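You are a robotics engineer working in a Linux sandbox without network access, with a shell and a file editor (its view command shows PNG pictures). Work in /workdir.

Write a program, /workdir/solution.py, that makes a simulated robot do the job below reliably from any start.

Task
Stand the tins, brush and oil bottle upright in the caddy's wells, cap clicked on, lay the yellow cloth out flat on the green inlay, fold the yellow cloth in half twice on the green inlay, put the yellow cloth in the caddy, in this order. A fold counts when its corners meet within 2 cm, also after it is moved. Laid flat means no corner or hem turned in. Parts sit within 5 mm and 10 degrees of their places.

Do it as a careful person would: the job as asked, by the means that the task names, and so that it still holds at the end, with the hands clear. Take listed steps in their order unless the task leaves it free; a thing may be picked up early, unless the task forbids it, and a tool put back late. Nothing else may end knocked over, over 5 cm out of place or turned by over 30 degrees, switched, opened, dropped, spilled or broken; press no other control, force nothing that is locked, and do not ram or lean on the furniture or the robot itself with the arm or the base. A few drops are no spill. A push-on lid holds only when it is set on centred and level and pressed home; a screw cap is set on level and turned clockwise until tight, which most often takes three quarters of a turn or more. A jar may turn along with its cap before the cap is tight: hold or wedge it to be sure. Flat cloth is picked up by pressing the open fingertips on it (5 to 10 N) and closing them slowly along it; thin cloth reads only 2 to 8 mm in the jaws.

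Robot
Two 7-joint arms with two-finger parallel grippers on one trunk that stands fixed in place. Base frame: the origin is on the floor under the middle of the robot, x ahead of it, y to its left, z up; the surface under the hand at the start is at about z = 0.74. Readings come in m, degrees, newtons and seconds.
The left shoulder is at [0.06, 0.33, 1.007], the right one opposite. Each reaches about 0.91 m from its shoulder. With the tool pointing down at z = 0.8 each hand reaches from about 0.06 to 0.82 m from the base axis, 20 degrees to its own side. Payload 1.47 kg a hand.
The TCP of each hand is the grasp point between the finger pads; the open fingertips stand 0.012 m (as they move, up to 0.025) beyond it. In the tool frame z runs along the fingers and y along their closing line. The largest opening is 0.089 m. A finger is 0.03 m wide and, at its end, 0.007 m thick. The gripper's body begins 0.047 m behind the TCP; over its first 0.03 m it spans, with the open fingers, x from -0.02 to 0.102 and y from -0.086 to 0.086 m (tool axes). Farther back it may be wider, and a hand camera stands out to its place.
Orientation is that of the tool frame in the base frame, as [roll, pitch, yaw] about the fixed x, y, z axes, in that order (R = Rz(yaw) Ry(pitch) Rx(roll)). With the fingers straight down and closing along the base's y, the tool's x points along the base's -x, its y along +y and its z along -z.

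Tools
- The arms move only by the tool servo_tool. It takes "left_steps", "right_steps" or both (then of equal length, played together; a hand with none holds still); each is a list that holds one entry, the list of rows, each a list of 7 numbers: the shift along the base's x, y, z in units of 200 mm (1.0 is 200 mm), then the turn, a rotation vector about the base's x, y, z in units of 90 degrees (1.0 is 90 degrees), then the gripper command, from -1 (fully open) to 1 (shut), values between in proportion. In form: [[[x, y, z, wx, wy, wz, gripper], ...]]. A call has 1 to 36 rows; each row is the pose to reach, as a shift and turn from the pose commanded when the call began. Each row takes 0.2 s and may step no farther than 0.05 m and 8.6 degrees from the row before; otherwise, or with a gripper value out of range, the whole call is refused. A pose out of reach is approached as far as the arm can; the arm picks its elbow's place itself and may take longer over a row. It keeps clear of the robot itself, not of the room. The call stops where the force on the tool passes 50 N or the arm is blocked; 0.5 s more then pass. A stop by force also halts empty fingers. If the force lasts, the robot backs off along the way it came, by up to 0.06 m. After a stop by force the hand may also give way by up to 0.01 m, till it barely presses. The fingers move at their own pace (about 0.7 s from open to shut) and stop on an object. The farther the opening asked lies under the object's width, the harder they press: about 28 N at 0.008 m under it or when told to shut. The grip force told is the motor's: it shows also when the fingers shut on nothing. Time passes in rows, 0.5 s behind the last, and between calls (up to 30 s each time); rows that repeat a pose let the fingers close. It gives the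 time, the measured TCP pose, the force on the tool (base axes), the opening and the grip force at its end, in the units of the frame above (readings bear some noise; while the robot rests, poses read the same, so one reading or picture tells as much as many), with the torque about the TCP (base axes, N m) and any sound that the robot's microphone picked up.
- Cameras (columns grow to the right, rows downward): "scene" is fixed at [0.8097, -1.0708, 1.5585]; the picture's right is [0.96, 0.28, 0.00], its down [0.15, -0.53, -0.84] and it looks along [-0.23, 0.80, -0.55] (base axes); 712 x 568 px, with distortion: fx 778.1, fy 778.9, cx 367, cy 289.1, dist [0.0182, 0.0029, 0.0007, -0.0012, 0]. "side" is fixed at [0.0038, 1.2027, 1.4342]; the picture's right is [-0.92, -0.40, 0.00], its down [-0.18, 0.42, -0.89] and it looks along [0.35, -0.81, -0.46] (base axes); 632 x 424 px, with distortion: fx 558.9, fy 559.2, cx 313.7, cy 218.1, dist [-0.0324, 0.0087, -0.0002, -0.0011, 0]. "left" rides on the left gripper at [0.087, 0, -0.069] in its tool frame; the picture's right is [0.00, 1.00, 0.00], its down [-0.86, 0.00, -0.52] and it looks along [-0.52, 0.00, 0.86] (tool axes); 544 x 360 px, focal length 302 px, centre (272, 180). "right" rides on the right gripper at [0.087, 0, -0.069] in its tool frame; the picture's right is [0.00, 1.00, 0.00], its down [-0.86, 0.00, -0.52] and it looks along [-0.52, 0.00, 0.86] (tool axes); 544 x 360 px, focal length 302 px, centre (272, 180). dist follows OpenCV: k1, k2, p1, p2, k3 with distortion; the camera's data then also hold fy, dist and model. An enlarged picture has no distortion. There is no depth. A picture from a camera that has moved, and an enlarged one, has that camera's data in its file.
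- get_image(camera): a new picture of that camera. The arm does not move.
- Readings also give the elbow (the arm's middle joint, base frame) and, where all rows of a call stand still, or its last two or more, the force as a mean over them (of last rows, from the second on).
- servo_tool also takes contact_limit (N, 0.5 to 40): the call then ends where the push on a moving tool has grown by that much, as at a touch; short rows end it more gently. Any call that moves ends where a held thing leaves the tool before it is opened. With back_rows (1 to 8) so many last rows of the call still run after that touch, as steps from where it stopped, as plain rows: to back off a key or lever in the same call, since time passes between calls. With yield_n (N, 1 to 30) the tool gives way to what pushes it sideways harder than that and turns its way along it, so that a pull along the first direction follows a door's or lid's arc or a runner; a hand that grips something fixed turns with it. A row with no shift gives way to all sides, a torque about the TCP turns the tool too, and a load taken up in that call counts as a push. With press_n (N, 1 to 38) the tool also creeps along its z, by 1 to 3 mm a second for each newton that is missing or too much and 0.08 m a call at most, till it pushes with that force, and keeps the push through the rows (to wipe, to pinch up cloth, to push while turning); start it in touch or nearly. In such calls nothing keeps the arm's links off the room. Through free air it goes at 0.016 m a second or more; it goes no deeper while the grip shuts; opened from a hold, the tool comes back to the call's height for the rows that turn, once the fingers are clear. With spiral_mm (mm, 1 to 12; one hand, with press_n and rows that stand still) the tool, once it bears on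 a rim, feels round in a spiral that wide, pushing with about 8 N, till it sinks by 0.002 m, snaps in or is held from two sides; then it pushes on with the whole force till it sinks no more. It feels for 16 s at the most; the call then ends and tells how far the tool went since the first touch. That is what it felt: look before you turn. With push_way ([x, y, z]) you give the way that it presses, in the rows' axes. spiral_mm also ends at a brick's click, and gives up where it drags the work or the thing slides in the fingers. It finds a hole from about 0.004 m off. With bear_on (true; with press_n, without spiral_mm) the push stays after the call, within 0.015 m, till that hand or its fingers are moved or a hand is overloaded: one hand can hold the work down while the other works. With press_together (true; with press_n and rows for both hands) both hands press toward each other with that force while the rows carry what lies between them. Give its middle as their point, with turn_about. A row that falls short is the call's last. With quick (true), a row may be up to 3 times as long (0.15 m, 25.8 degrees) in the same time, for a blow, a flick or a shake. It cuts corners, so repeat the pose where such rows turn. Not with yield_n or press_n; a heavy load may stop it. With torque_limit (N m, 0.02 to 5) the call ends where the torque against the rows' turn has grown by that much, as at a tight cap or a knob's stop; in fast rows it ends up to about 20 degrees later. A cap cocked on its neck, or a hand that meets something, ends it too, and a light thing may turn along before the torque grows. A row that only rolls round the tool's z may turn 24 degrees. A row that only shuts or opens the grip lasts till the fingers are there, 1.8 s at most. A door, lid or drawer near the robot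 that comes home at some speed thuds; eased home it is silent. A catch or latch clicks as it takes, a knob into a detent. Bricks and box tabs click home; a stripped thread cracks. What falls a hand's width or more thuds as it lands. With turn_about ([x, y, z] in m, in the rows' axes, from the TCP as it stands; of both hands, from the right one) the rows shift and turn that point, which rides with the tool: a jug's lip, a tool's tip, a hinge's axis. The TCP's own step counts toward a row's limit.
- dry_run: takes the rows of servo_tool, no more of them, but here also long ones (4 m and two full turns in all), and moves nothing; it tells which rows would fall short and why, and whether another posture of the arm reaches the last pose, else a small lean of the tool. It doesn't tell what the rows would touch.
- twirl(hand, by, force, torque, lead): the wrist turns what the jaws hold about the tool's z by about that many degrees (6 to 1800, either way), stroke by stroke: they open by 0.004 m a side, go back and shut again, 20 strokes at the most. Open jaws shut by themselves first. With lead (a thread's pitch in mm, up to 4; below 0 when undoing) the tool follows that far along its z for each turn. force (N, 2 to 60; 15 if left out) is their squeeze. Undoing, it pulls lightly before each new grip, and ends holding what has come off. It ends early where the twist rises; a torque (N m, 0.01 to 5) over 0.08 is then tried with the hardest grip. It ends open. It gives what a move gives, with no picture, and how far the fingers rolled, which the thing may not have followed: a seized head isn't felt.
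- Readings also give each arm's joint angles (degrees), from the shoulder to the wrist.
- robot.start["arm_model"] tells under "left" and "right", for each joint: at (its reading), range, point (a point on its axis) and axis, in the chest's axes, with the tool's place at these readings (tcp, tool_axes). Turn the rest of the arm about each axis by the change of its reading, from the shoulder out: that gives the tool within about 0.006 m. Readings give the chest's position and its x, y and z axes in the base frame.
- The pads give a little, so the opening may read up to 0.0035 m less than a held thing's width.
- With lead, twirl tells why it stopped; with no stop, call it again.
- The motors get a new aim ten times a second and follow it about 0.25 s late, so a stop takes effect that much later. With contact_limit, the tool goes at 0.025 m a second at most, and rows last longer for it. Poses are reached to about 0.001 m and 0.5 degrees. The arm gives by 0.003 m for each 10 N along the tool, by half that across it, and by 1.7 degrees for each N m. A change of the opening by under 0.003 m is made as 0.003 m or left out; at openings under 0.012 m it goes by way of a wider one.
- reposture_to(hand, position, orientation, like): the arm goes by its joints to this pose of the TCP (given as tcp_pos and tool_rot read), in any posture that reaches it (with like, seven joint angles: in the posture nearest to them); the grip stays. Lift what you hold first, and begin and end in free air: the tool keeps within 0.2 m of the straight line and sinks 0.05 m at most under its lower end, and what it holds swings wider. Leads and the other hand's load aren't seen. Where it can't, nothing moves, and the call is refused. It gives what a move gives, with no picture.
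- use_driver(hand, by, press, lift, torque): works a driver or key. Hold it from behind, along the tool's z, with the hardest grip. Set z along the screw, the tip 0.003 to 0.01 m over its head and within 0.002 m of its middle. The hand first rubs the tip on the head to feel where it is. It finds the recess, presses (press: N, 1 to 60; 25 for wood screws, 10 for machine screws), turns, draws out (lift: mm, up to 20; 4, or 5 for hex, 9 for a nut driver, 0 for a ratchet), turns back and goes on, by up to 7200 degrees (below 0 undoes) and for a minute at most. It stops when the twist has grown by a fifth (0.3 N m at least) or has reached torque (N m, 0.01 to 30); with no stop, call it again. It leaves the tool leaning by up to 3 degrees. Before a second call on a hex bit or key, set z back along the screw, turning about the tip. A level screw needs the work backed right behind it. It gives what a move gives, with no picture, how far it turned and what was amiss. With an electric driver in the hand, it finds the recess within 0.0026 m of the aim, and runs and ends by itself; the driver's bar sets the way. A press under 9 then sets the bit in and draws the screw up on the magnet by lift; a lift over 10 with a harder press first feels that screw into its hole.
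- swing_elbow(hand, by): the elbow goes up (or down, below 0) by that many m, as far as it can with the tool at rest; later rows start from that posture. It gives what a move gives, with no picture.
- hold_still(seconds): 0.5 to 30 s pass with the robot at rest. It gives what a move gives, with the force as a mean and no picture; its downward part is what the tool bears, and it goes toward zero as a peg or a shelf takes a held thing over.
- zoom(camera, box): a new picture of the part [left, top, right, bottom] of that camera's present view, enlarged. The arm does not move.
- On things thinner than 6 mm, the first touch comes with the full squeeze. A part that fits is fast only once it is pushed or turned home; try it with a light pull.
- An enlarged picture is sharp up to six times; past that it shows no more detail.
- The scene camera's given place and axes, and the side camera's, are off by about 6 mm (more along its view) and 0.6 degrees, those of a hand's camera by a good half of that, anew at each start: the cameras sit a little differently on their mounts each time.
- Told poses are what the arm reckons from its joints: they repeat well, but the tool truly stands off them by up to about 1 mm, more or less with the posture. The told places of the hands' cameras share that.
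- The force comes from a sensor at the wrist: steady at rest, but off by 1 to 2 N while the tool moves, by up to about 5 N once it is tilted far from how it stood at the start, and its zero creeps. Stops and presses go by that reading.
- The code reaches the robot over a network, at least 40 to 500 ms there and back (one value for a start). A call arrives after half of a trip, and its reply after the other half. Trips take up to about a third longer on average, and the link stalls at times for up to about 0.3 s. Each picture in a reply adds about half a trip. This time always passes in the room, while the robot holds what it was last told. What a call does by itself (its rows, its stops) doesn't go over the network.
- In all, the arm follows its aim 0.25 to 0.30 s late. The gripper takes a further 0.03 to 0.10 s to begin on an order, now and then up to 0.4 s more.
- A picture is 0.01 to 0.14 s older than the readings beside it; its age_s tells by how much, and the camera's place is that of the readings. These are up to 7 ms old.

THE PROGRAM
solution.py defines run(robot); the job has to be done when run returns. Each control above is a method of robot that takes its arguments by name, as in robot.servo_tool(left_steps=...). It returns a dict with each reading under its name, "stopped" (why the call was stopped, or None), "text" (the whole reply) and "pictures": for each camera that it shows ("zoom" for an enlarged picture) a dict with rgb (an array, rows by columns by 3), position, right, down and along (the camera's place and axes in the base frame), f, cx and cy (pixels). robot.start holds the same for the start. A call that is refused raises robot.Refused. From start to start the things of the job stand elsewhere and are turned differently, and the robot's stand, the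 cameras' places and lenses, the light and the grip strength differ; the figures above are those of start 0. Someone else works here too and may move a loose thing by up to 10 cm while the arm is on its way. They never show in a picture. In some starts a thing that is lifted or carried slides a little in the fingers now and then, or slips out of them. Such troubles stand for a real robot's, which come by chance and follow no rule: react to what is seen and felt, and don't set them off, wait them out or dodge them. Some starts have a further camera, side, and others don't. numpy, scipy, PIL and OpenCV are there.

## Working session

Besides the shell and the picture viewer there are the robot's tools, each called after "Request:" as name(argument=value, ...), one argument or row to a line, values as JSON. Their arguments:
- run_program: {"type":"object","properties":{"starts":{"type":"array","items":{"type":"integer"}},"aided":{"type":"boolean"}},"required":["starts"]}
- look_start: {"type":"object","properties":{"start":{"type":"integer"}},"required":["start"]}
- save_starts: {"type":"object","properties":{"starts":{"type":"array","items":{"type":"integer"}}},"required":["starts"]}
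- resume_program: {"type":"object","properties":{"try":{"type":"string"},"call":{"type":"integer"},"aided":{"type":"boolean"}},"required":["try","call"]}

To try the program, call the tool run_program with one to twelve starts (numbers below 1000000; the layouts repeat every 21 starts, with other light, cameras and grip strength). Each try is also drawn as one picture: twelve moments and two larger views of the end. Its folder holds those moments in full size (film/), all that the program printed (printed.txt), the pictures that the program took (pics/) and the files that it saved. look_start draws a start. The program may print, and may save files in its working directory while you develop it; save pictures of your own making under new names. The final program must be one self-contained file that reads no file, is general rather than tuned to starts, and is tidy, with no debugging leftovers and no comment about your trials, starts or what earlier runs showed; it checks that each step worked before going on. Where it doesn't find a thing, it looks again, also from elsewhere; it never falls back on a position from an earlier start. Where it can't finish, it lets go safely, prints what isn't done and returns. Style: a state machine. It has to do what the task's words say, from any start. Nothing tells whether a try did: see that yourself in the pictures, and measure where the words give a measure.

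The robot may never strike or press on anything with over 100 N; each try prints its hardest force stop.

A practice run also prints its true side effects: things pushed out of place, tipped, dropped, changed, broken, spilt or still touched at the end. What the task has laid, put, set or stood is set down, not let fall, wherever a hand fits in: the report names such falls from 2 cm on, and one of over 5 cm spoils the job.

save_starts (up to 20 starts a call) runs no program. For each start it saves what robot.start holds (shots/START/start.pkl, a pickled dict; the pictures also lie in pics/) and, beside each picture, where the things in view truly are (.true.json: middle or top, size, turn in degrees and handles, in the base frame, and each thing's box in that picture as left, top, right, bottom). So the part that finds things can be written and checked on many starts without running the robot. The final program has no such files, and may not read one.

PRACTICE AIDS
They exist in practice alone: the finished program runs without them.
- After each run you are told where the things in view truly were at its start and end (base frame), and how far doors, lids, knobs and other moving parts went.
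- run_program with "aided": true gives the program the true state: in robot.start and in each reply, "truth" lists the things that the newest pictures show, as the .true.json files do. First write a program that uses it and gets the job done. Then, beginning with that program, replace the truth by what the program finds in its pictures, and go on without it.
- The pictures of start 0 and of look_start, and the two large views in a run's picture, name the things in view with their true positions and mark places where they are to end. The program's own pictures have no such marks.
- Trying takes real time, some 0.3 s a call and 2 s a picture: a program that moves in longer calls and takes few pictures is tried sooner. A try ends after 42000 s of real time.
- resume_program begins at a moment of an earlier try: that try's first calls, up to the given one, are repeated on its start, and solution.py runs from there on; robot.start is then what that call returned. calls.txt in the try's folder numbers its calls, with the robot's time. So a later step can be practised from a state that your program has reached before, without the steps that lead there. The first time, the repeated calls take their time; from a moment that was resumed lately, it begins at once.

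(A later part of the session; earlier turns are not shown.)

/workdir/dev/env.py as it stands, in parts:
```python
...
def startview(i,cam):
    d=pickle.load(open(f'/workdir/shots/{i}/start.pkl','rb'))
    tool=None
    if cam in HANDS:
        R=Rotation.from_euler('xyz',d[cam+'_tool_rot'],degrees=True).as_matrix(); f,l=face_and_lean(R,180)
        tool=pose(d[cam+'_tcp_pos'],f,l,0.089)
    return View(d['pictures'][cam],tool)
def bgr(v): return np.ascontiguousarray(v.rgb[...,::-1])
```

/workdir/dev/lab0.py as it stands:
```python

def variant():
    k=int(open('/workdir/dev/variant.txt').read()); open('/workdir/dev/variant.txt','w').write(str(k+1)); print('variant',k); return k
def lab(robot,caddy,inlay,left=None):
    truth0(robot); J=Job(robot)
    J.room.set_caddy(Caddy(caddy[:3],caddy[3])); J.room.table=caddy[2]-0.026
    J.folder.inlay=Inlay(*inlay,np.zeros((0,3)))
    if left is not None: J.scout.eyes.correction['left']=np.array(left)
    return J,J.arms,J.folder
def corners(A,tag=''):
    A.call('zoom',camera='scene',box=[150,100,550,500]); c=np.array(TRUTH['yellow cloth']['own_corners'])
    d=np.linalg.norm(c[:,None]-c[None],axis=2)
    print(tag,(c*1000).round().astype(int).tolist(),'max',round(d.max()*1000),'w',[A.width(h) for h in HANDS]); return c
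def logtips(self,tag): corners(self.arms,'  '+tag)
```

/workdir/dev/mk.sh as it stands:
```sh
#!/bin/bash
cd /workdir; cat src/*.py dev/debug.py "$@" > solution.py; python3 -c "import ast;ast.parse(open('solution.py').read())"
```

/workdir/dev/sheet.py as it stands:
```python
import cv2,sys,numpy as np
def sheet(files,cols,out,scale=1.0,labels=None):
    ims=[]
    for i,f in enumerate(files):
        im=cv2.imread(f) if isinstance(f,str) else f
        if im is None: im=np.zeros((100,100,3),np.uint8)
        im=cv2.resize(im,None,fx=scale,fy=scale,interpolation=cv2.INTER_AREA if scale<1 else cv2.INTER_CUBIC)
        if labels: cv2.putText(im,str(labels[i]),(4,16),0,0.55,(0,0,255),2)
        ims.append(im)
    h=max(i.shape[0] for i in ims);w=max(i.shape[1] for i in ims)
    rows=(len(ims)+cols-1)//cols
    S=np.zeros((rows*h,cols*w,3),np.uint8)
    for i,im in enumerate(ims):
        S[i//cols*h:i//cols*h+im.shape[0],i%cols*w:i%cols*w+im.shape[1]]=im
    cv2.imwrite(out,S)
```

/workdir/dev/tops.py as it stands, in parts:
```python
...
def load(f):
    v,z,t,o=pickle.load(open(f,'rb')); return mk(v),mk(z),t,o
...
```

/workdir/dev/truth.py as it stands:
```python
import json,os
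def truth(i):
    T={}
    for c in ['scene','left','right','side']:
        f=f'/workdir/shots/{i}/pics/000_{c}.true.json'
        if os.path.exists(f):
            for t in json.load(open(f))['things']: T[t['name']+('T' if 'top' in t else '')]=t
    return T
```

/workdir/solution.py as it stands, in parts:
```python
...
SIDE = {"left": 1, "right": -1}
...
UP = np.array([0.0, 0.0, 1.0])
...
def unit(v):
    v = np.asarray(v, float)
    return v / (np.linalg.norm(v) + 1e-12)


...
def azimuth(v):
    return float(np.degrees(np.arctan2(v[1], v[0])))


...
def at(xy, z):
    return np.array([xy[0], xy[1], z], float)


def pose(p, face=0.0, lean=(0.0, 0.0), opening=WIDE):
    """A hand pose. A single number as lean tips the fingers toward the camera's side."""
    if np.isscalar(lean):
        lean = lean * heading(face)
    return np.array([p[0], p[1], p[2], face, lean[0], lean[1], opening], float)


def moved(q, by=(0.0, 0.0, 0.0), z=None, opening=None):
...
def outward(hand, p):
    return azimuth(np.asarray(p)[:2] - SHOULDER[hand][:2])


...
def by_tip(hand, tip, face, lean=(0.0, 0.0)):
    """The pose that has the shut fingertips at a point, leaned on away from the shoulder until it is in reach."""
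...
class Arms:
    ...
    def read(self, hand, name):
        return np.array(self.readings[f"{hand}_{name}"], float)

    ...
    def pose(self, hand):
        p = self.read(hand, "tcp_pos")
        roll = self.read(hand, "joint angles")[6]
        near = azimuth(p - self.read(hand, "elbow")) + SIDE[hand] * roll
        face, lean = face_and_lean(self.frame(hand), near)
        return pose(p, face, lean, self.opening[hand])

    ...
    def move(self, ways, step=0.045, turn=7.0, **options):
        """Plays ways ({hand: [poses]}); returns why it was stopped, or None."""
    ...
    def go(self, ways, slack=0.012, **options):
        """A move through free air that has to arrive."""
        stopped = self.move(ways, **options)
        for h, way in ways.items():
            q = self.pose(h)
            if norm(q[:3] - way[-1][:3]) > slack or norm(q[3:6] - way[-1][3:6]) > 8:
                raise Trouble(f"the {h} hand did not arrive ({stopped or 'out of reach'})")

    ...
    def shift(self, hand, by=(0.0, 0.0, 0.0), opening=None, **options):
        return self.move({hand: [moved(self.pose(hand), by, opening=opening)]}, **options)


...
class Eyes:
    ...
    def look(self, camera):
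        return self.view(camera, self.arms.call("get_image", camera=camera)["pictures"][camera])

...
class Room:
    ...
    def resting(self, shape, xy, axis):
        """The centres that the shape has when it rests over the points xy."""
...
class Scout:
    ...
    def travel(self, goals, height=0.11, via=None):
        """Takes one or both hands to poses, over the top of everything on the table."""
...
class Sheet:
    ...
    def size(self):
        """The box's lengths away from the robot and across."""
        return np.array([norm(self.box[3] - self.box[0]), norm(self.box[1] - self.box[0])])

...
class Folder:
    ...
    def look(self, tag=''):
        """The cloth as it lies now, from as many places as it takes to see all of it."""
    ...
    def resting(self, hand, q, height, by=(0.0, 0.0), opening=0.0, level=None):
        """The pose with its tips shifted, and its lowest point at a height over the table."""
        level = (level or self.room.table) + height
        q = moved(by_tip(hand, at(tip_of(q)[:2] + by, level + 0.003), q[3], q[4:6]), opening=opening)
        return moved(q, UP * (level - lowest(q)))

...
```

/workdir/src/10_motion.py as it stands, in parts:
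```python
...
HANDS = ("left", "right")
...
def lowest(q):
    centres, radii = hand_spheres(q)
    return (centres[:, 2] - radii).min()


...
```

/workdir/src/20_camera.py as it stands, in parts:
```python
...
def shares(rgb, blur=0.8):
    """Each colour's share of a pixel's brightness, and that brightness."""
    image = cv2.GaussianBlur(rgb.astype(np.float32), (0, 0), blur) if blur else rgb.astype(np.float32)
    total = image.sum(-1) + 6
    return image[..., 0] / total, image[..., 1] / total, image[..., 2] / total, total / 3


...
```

```bash
cd /workdir && ls runs | tail -20; nproc; head -5 runs/024_start5/calls.txt; wc -l runs/024_start5/calls.txt; tail -8 runs/024_start5/calls.txt; cat runs/024_start5/printed.txt | cut -c1-220; cat dev/env.py
```

```text
010_start5
011_start1
011_start10
011_start14
011_start15
011_start20
011_start5
012_start1
013_start1
014_start1
015_start1
016_start1
017_start1
018_start1
019_start1
020_start1
021_start1
022_start1
023_start5
024_start5
2
1 4.8 s servo_tool
2 7.7 s servo_tool
3 10.4 s servo_tool
4 10.7 s get_image
5 14.6 s servo_tool
162 runs/024_start5/calls.txt
155 353.5 s zoom
156 355.8 s servo_tool
157 361.8 s servo_tool
158 362.8 s servo_tool
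159 363.1 s get_image
160 365.2 s servo_tool
161 365.4 s get_image
162 366.4 s zoom
variant 0
[0.4137 0.2995] 0.98 next ('back', 0.031) [[505, -173, 741], [496, 122, 743], [896, 127, 769], [912, -142, 741]] max 494 w [0.0888, 0.0888]
 pinched [[530, -172, 750], [520, 124, 751], [889, 135, 759], [900, -148, 741]] max 472 w [0.0024, 0.0024]
 laid [[512, -141, 741], [511, 153, 741], [881, 142, 753], [866, -147, 741]] max 465 w [0.0024, 0.0024]
[0.4111 0.3018] 0.96 next ('back', 0.031) [[481, -142, 741], [478, 152, 741], [881, 142, 753], [866, -147, 741]] max 491 w [0.0888, 0.0888]
 pinched [[504, -142, 751], [505, 152, 750], [870, 134, 752], [848, -155, 741]] max 460 w [0.0024, 0.0041]
 laid [[511, -141, 741], [512, 151, 741], [871, 121, 751], [834, -170, 741]] max 455 w [0.0024, 0.0041]
[0.3997 0.3041] 0.9 next ('high', 0.014) [[470, -141, 741], [472, 150, 741], [866, 109, 752], [820, -178, 741]] max 478 w [0.0864, 0.0872]
 pinched [[480, -131, 742], [486, 146, 764], [859, 95, 751], [803, -187, 741]] max 460 w [0.0024, 0.0024]
 laid [[816, -129, 757], [822, 147, 781], [460, 149, 746], [475, -146, 752]] max 455 w [0.0024, 0.0024]
[0.3881 0.3012] 0.91 next ('high', 0.014, 0.046, 10) [[792, -132, 743], [829, 151, 745], [460, 149, 746], [474, -146, 752]] max 463 w [0.0888, 0.0888]
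 pinched [[810, -145, 756], [810, 147, 745], [474, 145, 765], [484, -141, 782]] max 444 w [0.0024, 0.002]
 laid [[446, -139, 741], [452, 156, 741], [822, 146, 782], [818, -140, 796]] max 474 w [0.0024, 0.002]
[0.397  0.3013] 0.93 next None [[446, -139, 741], [452, 156, 741], [825, 152, 747], [804, -142, 751]] max 478 w [0.0888, 0.0888]
import sys,glob,pickle,numpy as np,cv2,os
sys.path.insert(0,'/workdir/dev')
from sheet import sheet
from truth import truth
for _f in sorted(glob.glob('/workdir/src/*.py')):
    exec(compile(open(_f).read(),_f,'exec'),globals())
np.set_printoptions(precision=4,suppress=True,linewidth=170)
def mk(d):
    v=View.__new__(View); v.__dict__.update(d); return v
def startview(i,cam):
    d=pickle.load(open(f'/workdir/shots/{i}/start.pkl','rb'))
    tool=None
    if cam in HANDS:
        R=Rotation.from_euler('xyz',d[cam+'_tool_rot'],degrees=True).as_matrix(); f,l=face_and_lean(R,180)
        tool=pose(d[cam+'_tcp_pos'],f,l,0.089)
    return View(d['pictures'][cam],tool)
def bgr(v): return np.ascontiguousarray(v.rgb[...,::-1])
```

```bash
cd /workdir && python dev/kv.py '01[01]_start*' 'round' 9 0.0028; ls runs/010_start*/k* runs/011_start*/k* | grep -c round
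```

```text
38
```

View /workdir/dev/a.png

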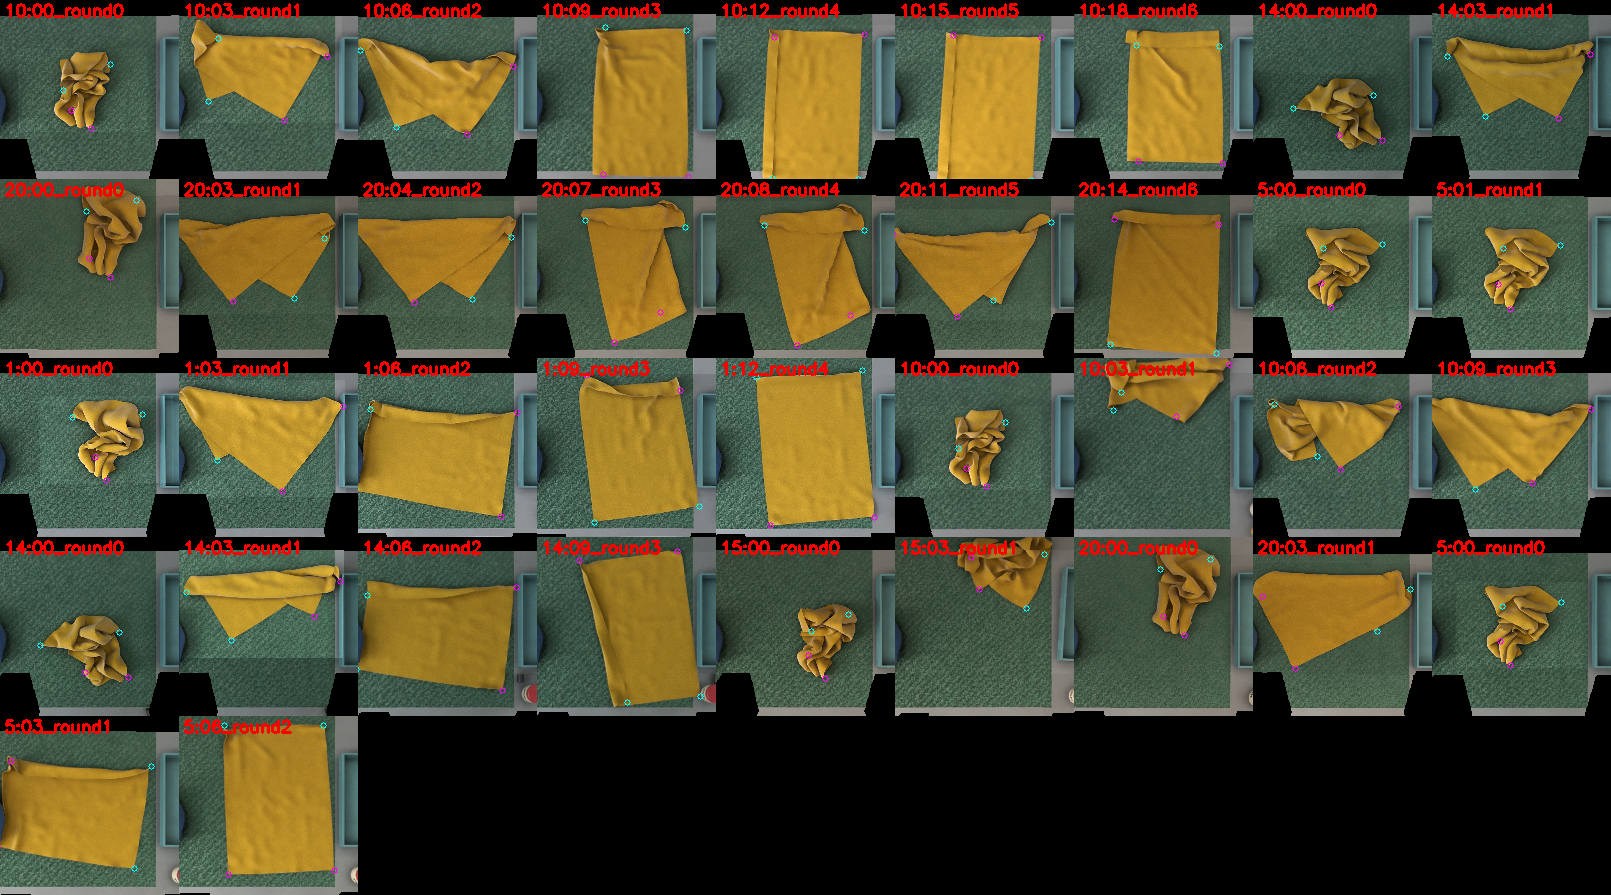

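```bash
cd /workdir && cat > dev/l8.py <<'E'
def smooth(F,sheet,style):
    A,table=F.arms,F.room.table
    nr,nl,fl,fr=sheet.box; out=unit(fl-nl); side=unit(fl-fr)
    for hand,other,corner in (('left','right',fl),('right','left',fr)):
        s=SIDE[hand]
        pin=(fl+fr)/2-0.23*out-s*0.03*side
        q=F.resting(other,by_tip(other,at(pin,table),outward(other,pin)-s*60),0.003)
        F.scout.travel({other:moved(q,0.02*UP),hand:by_tip(hand,at(corner-0.06*out,table+0.12),0)})
        A.go({other:[q]}); A.move({other:[A.pose(other)]*3},press_n=10,push_way=[0,0,-1],bear_on=True)
        for inset in style['insets']:
            edge=corner-s*inset*side
            way=out
            face=azimuth(way)+(0 if style['narrow'] else s*90)
            end=edge+0.045*way
            qe=by_tip(hand,at(end,table),face)
            def st(p,h): 
                return F.resting(hand,by_tip(hand,at(p,table),face,qe[4:6]),h,opening=style['open'])
            a,b=st(edge-0.06*way,style['h']),st(end,style['h'])
            A.go({hand:[moved(A.pose(hand),z=a[2]+0.04),moved(a,0.04*UP),moved(a,0.005*UP),a]},step=0.03)
            if style['press']:
                A.move({hand:[A.pose(hand)]*2},press_n=style['press'],push_way=[0,0,-1]); b[2]=A.pose(hand)[2]
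                A.move({hand:[b]},step=0.012,press_n=style['press'],push_way=[0,0,-1])
            else: A.move({hand:[b]},step=0.012)
            A.shift(hand,0.04*UP); corners(A,f' swept {hand} {inset} {qe[4:6].round()}')
        A.shift(other,0.05*UP)
def run(robot):
    k=variant()
    J,A,F=lab(robot,(0.6981,-0.3192,0.7654,-0.04),(0.457,-0.179,0.244),[-3.92e-03,3.06e-04,1.989e-03,-2.107e-03,-3e-05,2.891e-03])
    style=[dict(narrow=0,open=0,h=0.002,press=0,insets=(0.1,0.018)),dict(narrow=1,open=0.07,h=0.002,press=4,insets=(0.05,)),dict(narrow=0,open=0,h=0.002,press=3,insets=(0.1,0.018))][k]
    for i in range(2):
        sheet=F.look('round'); corners(A,f'{sheet.size.round(4)} {TRUTH["yellow cloth"]["lies_open"]}')
        if i==0: smooth(F,sheet,style)
E
echo 0 > dev/variant.txt; dev/mk.sh dev/lab0.py dev/l8.py; python -c "import ast;ast.parse(open('solution.py').read())"
```

```text
(no output)
```

Request:
resume_program(
  try="024_start5",
  call=160,
  aided=true,
)

```text
start 5: the program crashed; ended at 387 s after 11 calls; force stops 0; side effects: polishing cloth is still touched; picture: runs/025_start5/film.png
truly, at the start (base frame, m): polish tin middle [0.492, -0.244, 0.762], turned -87.0 degrees; wax tin middle [0.459, -0.33, 0.762], turned -12.0 degrees; oil bottle middle [0.525, -0.349, 0.782], turned 143.0 degrees; dusting brush middle [0.5, -0.144, 0.748], turned 35.0 degrees; black bottle cap middle [0.504, -0.458, 0.749], turned 160.0 degrees; yellow cloth middle [0.699, 0.022, 0.756], its own corners [[0.645, 0.07, 0.741], [0.58, 0.041, 0.757], [0.754, -0.099, 0.743], [0.743, 0.064, 0.742]], 23% lying open; green inlay top [0.738, 0.177, 0.74], turned -90.0 degrees; caddy top [0.698, -0.288, 0.745], turned -90.0 degrees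; caddy middle [0.698, -0.32, 0.753], turned -90.0 degrees
truly, at the end (base frame, m): polish tin middle [0.492, -0.244, 0.762], turned -87.0 degrees; wax tin middle [0.459, -0.33, 0.762], turned -12.0 degrees; oil bottle middle [0.525, -0.349, 0.782], turned 143.0 degrees; dusting brush middle [0.695, -0.484, 0.748], turned -31.0 degrees; black bottle cap middle [0.504, -0.458, 0.749], turned 160.0 degrees; yellow cloth middle [0.653, 0.006, 0.742], its own corners [[0.448, -0.138, 0.741], [0.463, 0.155, 0.741], [0.825, 0.152, 0.747], [0.804, -0.142, 0.751]], 92% lying open; green inlay top [0.738, 0.177, 0.74], turned -90.0 degrees; caddy top [0.698, -0.288, 0.745], turned -90.0 degrees; blue t-shirt middle [0.645, 0.332, 0.762], its own corners (two of the hem, then the upper outer ends) [[0.594, 0.309, 0.743], [0.649, 0.338, 0.742], [0.679, 0.27, 0.741], [0.601, 0.447, 0.741]], the middle of its top edge [0.69, 0.367, 0.742], 22% lying open; caddy middle [0.698, -0.32, 0.753], turned -90.0 degrees
variant 0
[0.3968 0.3011] 0.93 [[446, -139, 741], [452, 156, 741], [825, 152, 747], [804, -142, 751]] max 478 w [0.0888, 0.0888]
Traceback (most recent call last):
  File "solution.py", line 1975, in run
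    if i==0: smooth(F,sheet,style)
             ~~~~~~^^^^^^^^^^^^^^^
  File "solution.py", line 1962, in smooth
    A.go({hand:[moved(A.pose(hand),z=a[2]+0.04),moved(a,0.04*UP),moved(a,0.005*UP),a]},step=0.03)
    ~~~~^^^^^^^^^^^^^^^^^^^^^^^^^^^^^^^^^^^^^^^^^^^^^^^^^^^^^^^^^^^^^^^^^^^^^^^^^^^^^^^^^^^^^^^^^
  File "solution.py", line 281, in go
    raise Trouble(f"the {h} hand did not arrive ({stopped or 'out of reach'})")
<run_path>.Trouble: the left hand did not arrive (stopped in row 7 (left hand): the arm was blocked; the commanded pose is now the measured one)
```

```bash
cd /workdir && cut -c1-330 runs/025_start5/log.txt | tail -8; python - <<'E'
exec(open('dev/env.py').read())
import json
d=pickle.load(open('shots/5/start.pkl','rb'))
for h in HANDS:
    print(h)
    m=d['arm_model'][h]
    print(m.keys() if isinstance(m,dict) else type(m))
    print(json.dumps(m,default=lambda o:o.tolist())[:1500])
E
```

```text
   kept 0 round
   sheet 0.115 [0.397 0.301] [[-0.013, 0.038], [-0.009, 0.339], [0.388, 0.334], [0.384, 0.033]] [0.9, 1.0, 0.7, 1.0]
#6 zoom t=None real1 {'camera': 'scene', 'box': [150, 100, 550, 500]}
#7 servo_tool t=376.7 real4  n15 L[0.7801, 0.1574, 0.8822][0, 12, -3] F[-0.4, -0.1, 0.1] w0.0 g20.6 n15 R[0.6125, -0.0223, 0.787][-31, 0, 0] F[0.2, 0.2, 0.7] w0.0 g20.0
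#8 servo_tool t=377.8 real2  n1 R[0.6124, -0.023, 0.7666][-31, 0, 0] F[0.1, 0.0, 0.9] w0.0 g20.0
#9 servo_tool t=379.2 real4 {'press_n': 10, 'push_way': [0, 0, -1], 'bear_on': True} n3 R[0.6135, -0.0224, 0.7656][-31, 0, 0] F[-1.6, -0.3, 9.7] w0.0 g19.7
#10 servo_tool t=385.0 real17  n21 L[0.7655, 0.083, 0.82][70, 63, -21] F[-1.3, -0.5, 0.7] w0.0 g20.4
#11 servo_tool t=387.2 real7  n8 L[0.7645, 0.0619, 0.8278][90, 78, -26] F[-1.7, -0.1, 0.2] w0.0 g20.9 | the left forearm leant on something, up to 43 N stops so far: 1 stopped in row 7 (left hand): the arm was blocked; the commanded pose is now the measured one
left
dict_keys(['at', 'range', 'point', 'axis', 'slides', 'tcp', 'tool_axes'])
{"at": [37.35, -11.46, 1.56, 112.09, 0.37, 79.3, -141.17], "range": [[-175.0, 175.0], [-116.0, 118.0], [-175.0, 175.0], [-3.0, 181.0], [-175.0, 175.0], [-95.0, 178.0], [-175.0, 175.0]], "point": [[0.06, 0.33, 0.0], [0.06, 0.33, 0.0], [0.0137, 0.3653, 0.2872], [0.0537, 0.333, 0.2976], [0.3269, 0.1126, 0.3106], [0.3269, 0.1126, 0.3106], [0.3861, 0.0649, 0.2137]], "axis": [[0.0, 0.0, -1.0], [0.6067, 0.795, 0.0], [0.158, -0.1206, -0.9801], [0.6277, 0.7784, 0.0054], [-0.7657, 0.6162, 0.1844], [0.6268, 0.7792, -0.0009], [-0.0005, 0.0015, 1.0]], "slides": [false, false, false, false, false, false, false], "tcp": [0.3862, 0.0646, 0.0639], "tool_axes": [[-1.0, -0.0003, -0.0005], [-0.0003, 1.0, -0.0015], [0.0005, -0.0015, -1.0]]}
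right
dict_keys(['at', 'range', 'point', 'axis', 'slides', 'tcp', 'tool_axes'])
{"at": [-85.36, 32.86, 101.84, 114.66, -33.29, 75.53, -152.03], "range": [[-175.0, 175.0], [-116.0, 118.0], [-175.0, 175.0], [-3.0, 181.0], [-175.0, 175.0], [-95.0, 178.0], [-175.0, 175.0]], "point": [[0.06, -0.33, 0.0], [0.06, -0.33, 0.0], [0.0729, -0.4885, 0.2461], [0.1233, -0.4753, 0.252], [0.4506, -0.3499, 0.2293], [0.4506, -0.3499, 0.2293], [0.5178, -0.3143, 0.1324]], "axis": [[0.0, 0.0, 1.0], [0.9967, 0.0809, 0.0], [0.0439, -0.5409, 0.84], [-0.271, 0.8028, 0.5311], [0.8556, 0.4537, -0.2493], [-0.4686, 0.8834, -0.0005], [0.0007, -0.0001, -1.0]], "slides": [false, false, false, false, false, false, false], "tcp": [0.5179, -0.3143, -0.0174], "tool_axes": [[-1.0, 0.0005, -0.0007], [0.0005, 1.0, -0.0001], [0.0007, -0.0001, -1.0]]}
```

```bash
cd /workdir && python - <<'E'
import json,glob,numpy as np
for i in range(21):
    T={}
    for f in glob.glob(f'shots/{i}/**/*.true.json',recursive=True):
        d=json.load(open(f))
        for x in (d if isinstance(d,list) else d.get('things',d)):
            T[x['name']+('T' if 'top' in x else '')]=x
    c=T['caddy']['centre']; x0,y0=c[0]-0.24,c[1]+0.142
    print(i,round(x0,3),round(y0,3),'r right',round(np.hypot(x0+0.46-0.06,y0+0.045+0.33),3),'left',round(np.hypot(x0+0.46-0.06,y0+0.32-0.33),3),T['yellow cloth']['centre'][:2], T.get('green inlayT',{}).get('size'))
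E
```

```text
0 0.408 -0.128 r right 0.845 left 0.82 [0.631, 0.088] [0.71, 0.56]
1 0.408 -0.028 r right 0.879 left 0.809 [0.657, 0.104] [0.71, 0.56]
2 0.458 -0.128 r right 0.893 left 0.869 [0.761, 0.034] [0.71, 0.56]
3 0.408 -0.178 r right 0.832 left 0.83 [0.641, 0.004] [0.71, 0.56]
4 0.408 -0.078 r right 0.861 left 0.813 [0.668, 0.17] [0.71, 0.56]
5 0.458 -0.178 r right 0.88 left 0.878 [0.699, 0.022] [0.71, 0.56]
6 0.408 -0.178 r right 0.832 left 0.83 [0.671, -0.044] [0.71, 0.56]
7 0.408 -0.178 r right 0.832 left 0.83 [0.687, -0.032] [0.71, 0.56]
8 0.358 -0.078 r right 0.814 left 0.763 [0.67, 0.08] [0.71, 0.56]
9 0.308 -0.128 r right 0.75 left 0.721 [0.486, 0.041] [0.71, 0.56]
10 0.308 -0.178 r right 0.735 left 0.733 [0.548, 0.031] [0.71, 0.56]
11 0.458 -0.178 r right 0.88 left 0.878 [0.71, 0.01] [0.71, 0.56]
12 0.358 -0.178 r right 0.783 left 0.781 [0.622, -0.017] [0.71, 0.56]
13 0.408 -0.078 r right 0.861 left 0.813 [0.634, 0.086] [0.71, 0.56]
14 0.358 -0.129 r right 0.797 left 0.771 [0.527, 0.048] [0.71, 0.56]
15 0.458 -0.078 r right 0.908 left 0.863 [0.659, 0.06] [0.71, 0.56]
16 0.408 -0.128 r right 0.845 left 0.82 [0.668, -0.013] [0.71, 0.56]
17 0.308 -0.128 r right 0.75 left 0.721 [0.591, 0.007] [0.71, 0.56]
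18 0.408 -0.178 r right 0.832 left 0.83 [0.683, -0.006] [0.71, 0.56]
19 0.408 -0.028 r right 0.879 left 0.809 [0.662, 0.104] [0.71, 0.56]
20 0.308 -0.128 r right 0.75 left 0.721 [0.635, 0.002] [0.71, 0.56]
```

```bash
cd /workdir && sed -i 's/end=edge+0.045\*way/end=edge+0.022*way/; s/insets=(0.1,0.018)/insets=(0.018,)/g; s/insets=(0.05,)/insets=(0.04,)/' dev/l8.py && echo 0 > dev/variant.txt; dev/mk.sh dev/lab0.py dev/l8.py
```

```text
(no output)
```

Request:
resume_program(
  try="024_start5",
  call=160,
  aided=true,
)

```text
start 5: the program ran to its end; ended at 419 s after 28 calls; force stops 0; side effects: none; picture: runs/026_start5/film.png
truly, at the start (base frame, m): polish tin middle [0.492, -0.244, 0.762], turned -87.0 degrees; wax tin middle [0.459, -0.33, 0.762], turned -12.0 degrees; oil bottle middle [0.525, -0.349, 0.782], turned 143.0 degrees; dusting brush middle [0.5, -0.144, 0.748], turned 35.0 degrees; black bottle cap middle [0.504, -0.458, 0.749], turned 160.0 degrees; yellow cloth middle [0.699, 0.022, 0.756], its own corners [[0.645, 0.07, 0.741], [0.58, 0.041, 0.757], [0.754, -0.099, 0.743], [0.743, 0.064, 0.742]], 23% lying open; green inlay top [0.738, 0.177, 0.74], turned -90.0 degrees; caddy top [0.698, -0.288, 0.745], turned -90.0 degrees; caddy middle [0.698, -0.32, 0.753], turned -90.0 degrees
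truly, at the end (base frame, m): polish tin middle [0.492, -0.244, 0.762], turned -87.0 degrees; wax tin middle [0.459, -0.33, 0.762], turned -12.0 degrees; oil bottle middle [0.525, -0.349, 0.782], turned 143.0 degrees; dusting brush middle [0.695, -0.484, 0.748], turned -31.0 degrees; black bottle cap middle [0.504, -0.458, 0.749], turned 160.0 degrees; yellow cloth middle [0.66, 0.006, 0.741], its own corners [[0.457, -0.141, 0.741], [0.462, 0.154, 0.741], [0.829, 0.153, 0.745], [0.823, -0.131, 0.756]], 93% lying open; green inlay top [0.738, 0.177, 0.74], turned -90.0 degrees; caddy top [0.698, -0.288, 0.745], turned -90.0 degrees
variant 0
[0.3965 0.3013] 0.93 [[446, -139, 741], [452, 156, 741], [825, 152, 747], [804, -142, 751]] max 478 w [0.0888, 0.0888]
 swept left 0.018 [31. -7.] [[447, -134, 741], [463, 161, 741], [846, 146, 746], [804, -143, 751]] max 487 w [0.0, 0.0]
 swept right 0.018 [30.  8.] [[457, -142, 741], [462, 154, 741], [829, 153, 746], [825, -131, 756]] max 475 w [0.0, 0.0]
[0.3895 0.3026] 0.93 [[457, -141, 741], [462, 154, 741], [829, 153, 745], [823, -131, 756]] max 474 w [0.0883, 0.0888]
```

Request:
resume_program(
  try="024_start5",
  call=160,
  aided=true,
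)

```text
start 5: the program ran to its end; ended at 413 s after 29 calls; force stops 0; side effects: none; picture: runs/027_start5/film.png
truly, at the start (base frame, m): polish tin middle [0.492, -0.244, 0.762], turned -87.0 degrees; wax tin middle [0.459, -0.33, 0.762], turned -12.0 degrees; oil bottle middle [0.525, -0.349, 0.782], turned 143.0 degrees; dusting brush middle [0.5, -0.144, 0.748], turned 35.0 degrees; black bottle cap middle [0.504, -0.458, 0.749], turned 160.0 degrees; yellow cloth middle [0.699, 0.022, 0.756], its own corners [[0.645, 0.07, 0.741], [0.58, 0.041, 0.757], [0.754, -0.099, 0.743], [0.743, 0.064, 0.742]], 23% lying open; green inlay top [0.738, 0.177, 0.74], turned -90.0 degrees; caddy top [0.698, -0.288, 0.745], turned -90.0 degrees; caddy middle [0.698, -0.32, 0.753], turned -90.0 degrees
truly, at the end (base frame, m): polish tin middle [0.492, -0.244, 0.762], turned -87.0 degrees; wax tin middle [0.459, -0.33, 0.762], turned -12.0 degrees; oil bottle middle [0.525, -0.349, 0.782], turned 143.0 degrees; dusting brush middle [0.695, -0.484, 0.748], turned -31.0 degrees; black bottle cap middle [0.504, -0.458, 0.749], turned 160.0 degrees; yellow cloth middle [0.663, 0.007, 0.742], its own corners [[0.477, -0.153, 0.741], [0.455, 0.142, 0.741], [0.858, 0.156, 0.754], [0.866, -0.136, 0.741]], 96% lying open; green inlay top [0.738, 0.177, 0.74], turned -90.0 degrees; caddy top [0.698, -0.288, 0.745], turned -90.0 degrees
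variant 1
[0.3969 0.3013] 0.93 [[446, -139, 741], [452, 156, 741], [825, 152, 747], [804, -142, 751]] max 478 w [0.0888, 0.0888]
 swept left 0.04 [33. -9.] [[447, -136, 741], [459, 160, 741], [861, 145, 754], [859, -145, 741]] max 503 w [0.07, 0.0]
 swept right 0.04 [33.  9.] [[477, -153, 741], [455, 141, 741], [858, 156, 754], [866, -136, 741]] max 496 w [0.0, 0.07]
[0.4124 0.3053] 0.96 [[477, -153, 741], [455, 142, 741], [858, 156, 754], [866, -136, 741]] max 496 w [0.0888, 0.0888]
```

```bash
cd /workdir && python dev/kv.py '02[67]_start*' 'round' 4 0.0014; grep -E "press_n" runs/027_start5/log.txt | cut -c1-220
```

```text
#9 servo_tool t=378.9 real5 {'press_n': 10, 'push_way': [0, 0, -1], 'bear_on': True} n3 R[0.6142, -0.0219, 0.7656][-31, 0, 0] F[-1.7, -0.4, 9.7] w0.0 g19.8
#11 servo_tool t=382.9 real6 {'press_n': 4, 'push_way': [0, 0, -1]} n2 L[0.7717, 0.119, 0.7686][-1, 33, -9] F[-1.9, 0.1, 3.0] w0.07 g1.0
#12 servo_tool t=385.5 real10 {'press_n': 4, 'push_way': [0, 0, -1]} n7 L[0.8534, 0.1192, 0.7642][-1, 33, -9] F[-0.9, -0.6, 2.6] w0.0708 g0.3
#18 servo_tool t=394.6 real4 {'press_n': 10, 'push_way': [0, 0, -1], 'bear_on': True} n3 L[0.6154, 0.0362, 0.7654][32, 1, 0] F[-2.1, 1.3, 10.0] w0.0 g22.8
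#20 servo_tool t=398.6 real3 {'press_n': 4, 'push_way': [0, 0, -1]} n2 R[0.7693, -0.1082, 0.7708][-1, 33, 9] F[-0.2, -0.1, 4.1] w0.0704 g0.4
#21 servo_tool t=400.9 real7 {'press_n': 4, 'push_way': [0, 0, -1]} n7 R[0.8495, -0.1106, 0.7697][-1, 33, 9] F[-1.0, -0.1, 3.1] w0.0704 g0.7
```

View /workdir/dev/a.png

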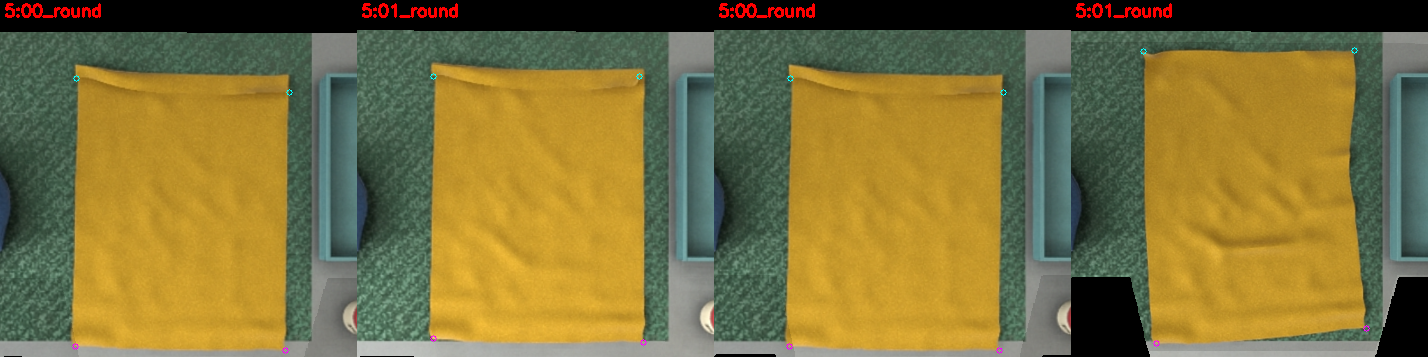

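```bash
cd /workdir && cp -r src /workdir/dev/src_ctx4 && python - <<'E'
import re,glob
# put debug calls on their own lines, marked, so that they can be stripped
for f in glob.glob('src/*.py'):
    if '75_' in f: continue
    out=[]
    for l in open(f).read().split('\n'):
        m=re.match(r'^(\s*)(.*?); (log\(.*)$',l)
        if m and not m.group(2).startswith('log'):
            out+= [m.group(1)+m.group(2), m.group(1)+m.group(3)+'  #DBG']
        elif re.match(r'^\s*(log|logtruth|truth0)\(',l): out.append(l+'  #DBG')
        else: out.append(l)
    open(f,'w').write('\n'.join(out))
E
grep -n "DBG" src/*.py | cut -c1-110; cat dev/mk.sh; sed -n 1,76p src/30_edges.py | grep -n "^def \|^class "; grep -n "^def \|^class \|^[A-Z_, ]* = " src/40_shapes.py | cut -c1-200
python - <<'E'
exec(open('/workdir/dev/env.py').read())
for r in (0.7,0.74,0.78,0.8,0.82,0.84,0.85,0.86,0.865,0.87):
    q=by_tip('right',np.array([0.06+r,-0.33,0.743]),0); print(r,q[4:6].round(), round(lowest(q)-0.743,4))
E
```

```text
src/55_scout.py:73:        log('   caddy', caddy.top, caddy.yaw, share, correction)  #DBG
src/55_scout.py:90:            log('   left', len(views), share, correction)  #DBG
src/55_scout.py:106:        log('   caddy check', np.round((caddy.top - self.room.caddy.top) * 1000, 1), round
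src/65_stower.py:28:                log('   survey', k, shape.name, [(round(f[0], 2), np.round(f[1][0], 3).tol
src/65_stower.py:62:        log('   locate', shape.name, np.round(place[0], 4), np.round(place[1], 2), round(s
src/65_stower.py:89:            log('   hollow', np.round(end, 2), round(inner / rim, 2), round(share, 2))  #D
src/65_stower.py:95:        log('   chamfer', round(evidence, 2))  #DBG
src/65_stower.py:122:        log('   route', shape.name, 'take', np.round(route.take, 3).tolist(), 'put', np.r
src/65_stower.py:137:        log('   hover', np.round(off * 1000, 1), round(np.degrees(np.arccos(min(1, place[
src/65_stower.py:168:        log('   held', np.round(shift @ frame * 1000, 1), round(tilt, 1), round(share, 2)
src/65_stower.py:191:        log('   put short', round(short * 1000, 1))  #DBG
src/65_stower.py:198:                log('   spiral short', round(short * 1000, 1))  #DBG
src/65_stower.py:231:        log('   CHECK', np.round((centre - goal[0]) * 1000, 1), np.round(axis, 3), share)
src/90_job.py:21:            log('=====', state.__name__, self.part and self.part.name)  #DBG
src/90_job.py:30:        log('TROUBLE', trouble)  #DBG
src/90_job.py:107:    truth0(robot)  #DBG
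#!/bin/bash
cd /workdir; cat src/*.py dev/debug.py "$@" > solution.py; python3 -c "import ast;ast.parse(open('solution.py').read())"
7:def edge_slopes(view, pixels, normals):
14:def match_edges(view, points, tangents, slide, reach):
37:def fit_edges(views, edges, carry, spread, slide):
64:def turning(vector):
69:def ring(centre, radius, count):
75:def line(a, b, count):
8:RESTING = (0.01, 0.01, 0.0002, 0.001, 0.001, 0.25)
9:LOOSE = (0.01, 0.01, 0.01, 0.2, 0.2, 0.2)
12:def standing(axis):
16:def frame_about(axis):
21:def beyond(excess):
26:class Shape:
146:POLISH = Shape("polish tin", [(0, 24, "grey"), (5, 24, "grey"), (30.4, 24, "cream"), (33.5, 24.2, "grey"),
148:WAX = Shape("wax tin", [(0, 19.7, "grey"), (7.4, 19.7, "grey"), (32.5, 19.7, "yellow"), (35.6, 19.9, "grey"),
150:BRUSH = Shape("brush", [(0, 6, "blue"), (1, 7.1, "blue"), (52.5, 7.1, "blue"), (64.7, 7.2, "steel"),
152:BOTTLE = Shape("oil bottle", [(0, 15.6, "yellow"), (22.2, 15.6, "yellow"), (50.8, 15.6, "cream"),
155:CAP = Shape("bottle cap", [(0, 6.3, "hole"), (0, 9, "black"), (21, 9, "black"), (22, 8, "black"), (22, 0, "black")],
157:CAP_SEAT = 0.067
158:PARTS = (POLISH, WAX, BRUSH, BOTTLE, CAP)
0.7 [0. 0.] 0.0
0.74 [8. 0.] -0.002
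0.78 [18.  0.] -0.0045
0.8 [23.  0.] -0.0057
0.82 [29.  0.] -0.0071
0.84 [35.  0.] -0.0084
0.85 [40.  0.] -0.0094
0.86 [45.  0.] -0.0104
0.865 [49.  0.] -0.0111
0.87 [55.  0.] -0.012
```

```bash
cd /workdir && ls runs/024_start5/pics | tail -30 | tr '\n' ' '; python - <<'E'
exec(open('/workdir/dev/env.py').read())
F=[];L=[]
for i in (0,3,8,15,22,31):
    v=startview(i,'scene'); im=bgr(v).copy()
    r,g,b,_=shares(v.rgb*(v.grey.mean()/v.grey)); m=(r - b > 0.22) & (r > g) & (r - g < 0.25)
    im[m]=(255,0,255); F.append(cv2.resize(im,None,fx=0.6,fy=0.6,interpolation=cv2.INTER_AREA)); L.append(str(i))
fs=sorted(glob.glob('runs/024_start5/pics/*zoom*.png'))
for f in fs[-6:-4]:
    F.append(cv2.resize(cv2.imread(f),(427,341),interpolation=cv2.INTER_AREA)); L.append(f[-14:])
sheet(F,4,'/workdir/dev/a.png',1,L)
E
```

```text
153_left.json 153_left.png 155_left.json 155_left.png 156_zoom.json 156_zoom.png 165_zoom.json 165_zoom.png 166_zoom.json 166_zoom.png 170_zoom.json 170_zoom.png 174_left.json 174_left.png 176_left.json 176_left.png 177_zoom.json 177_zoom.png 186_zoom.json 186_zoom.png 187_zoom.json 187_zoom.png 190_zoom.json 190_zoom.png 195_left.json 195_left.png 197_left.json 197_left.png 198_zoom.json 198_zoom.png 
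```

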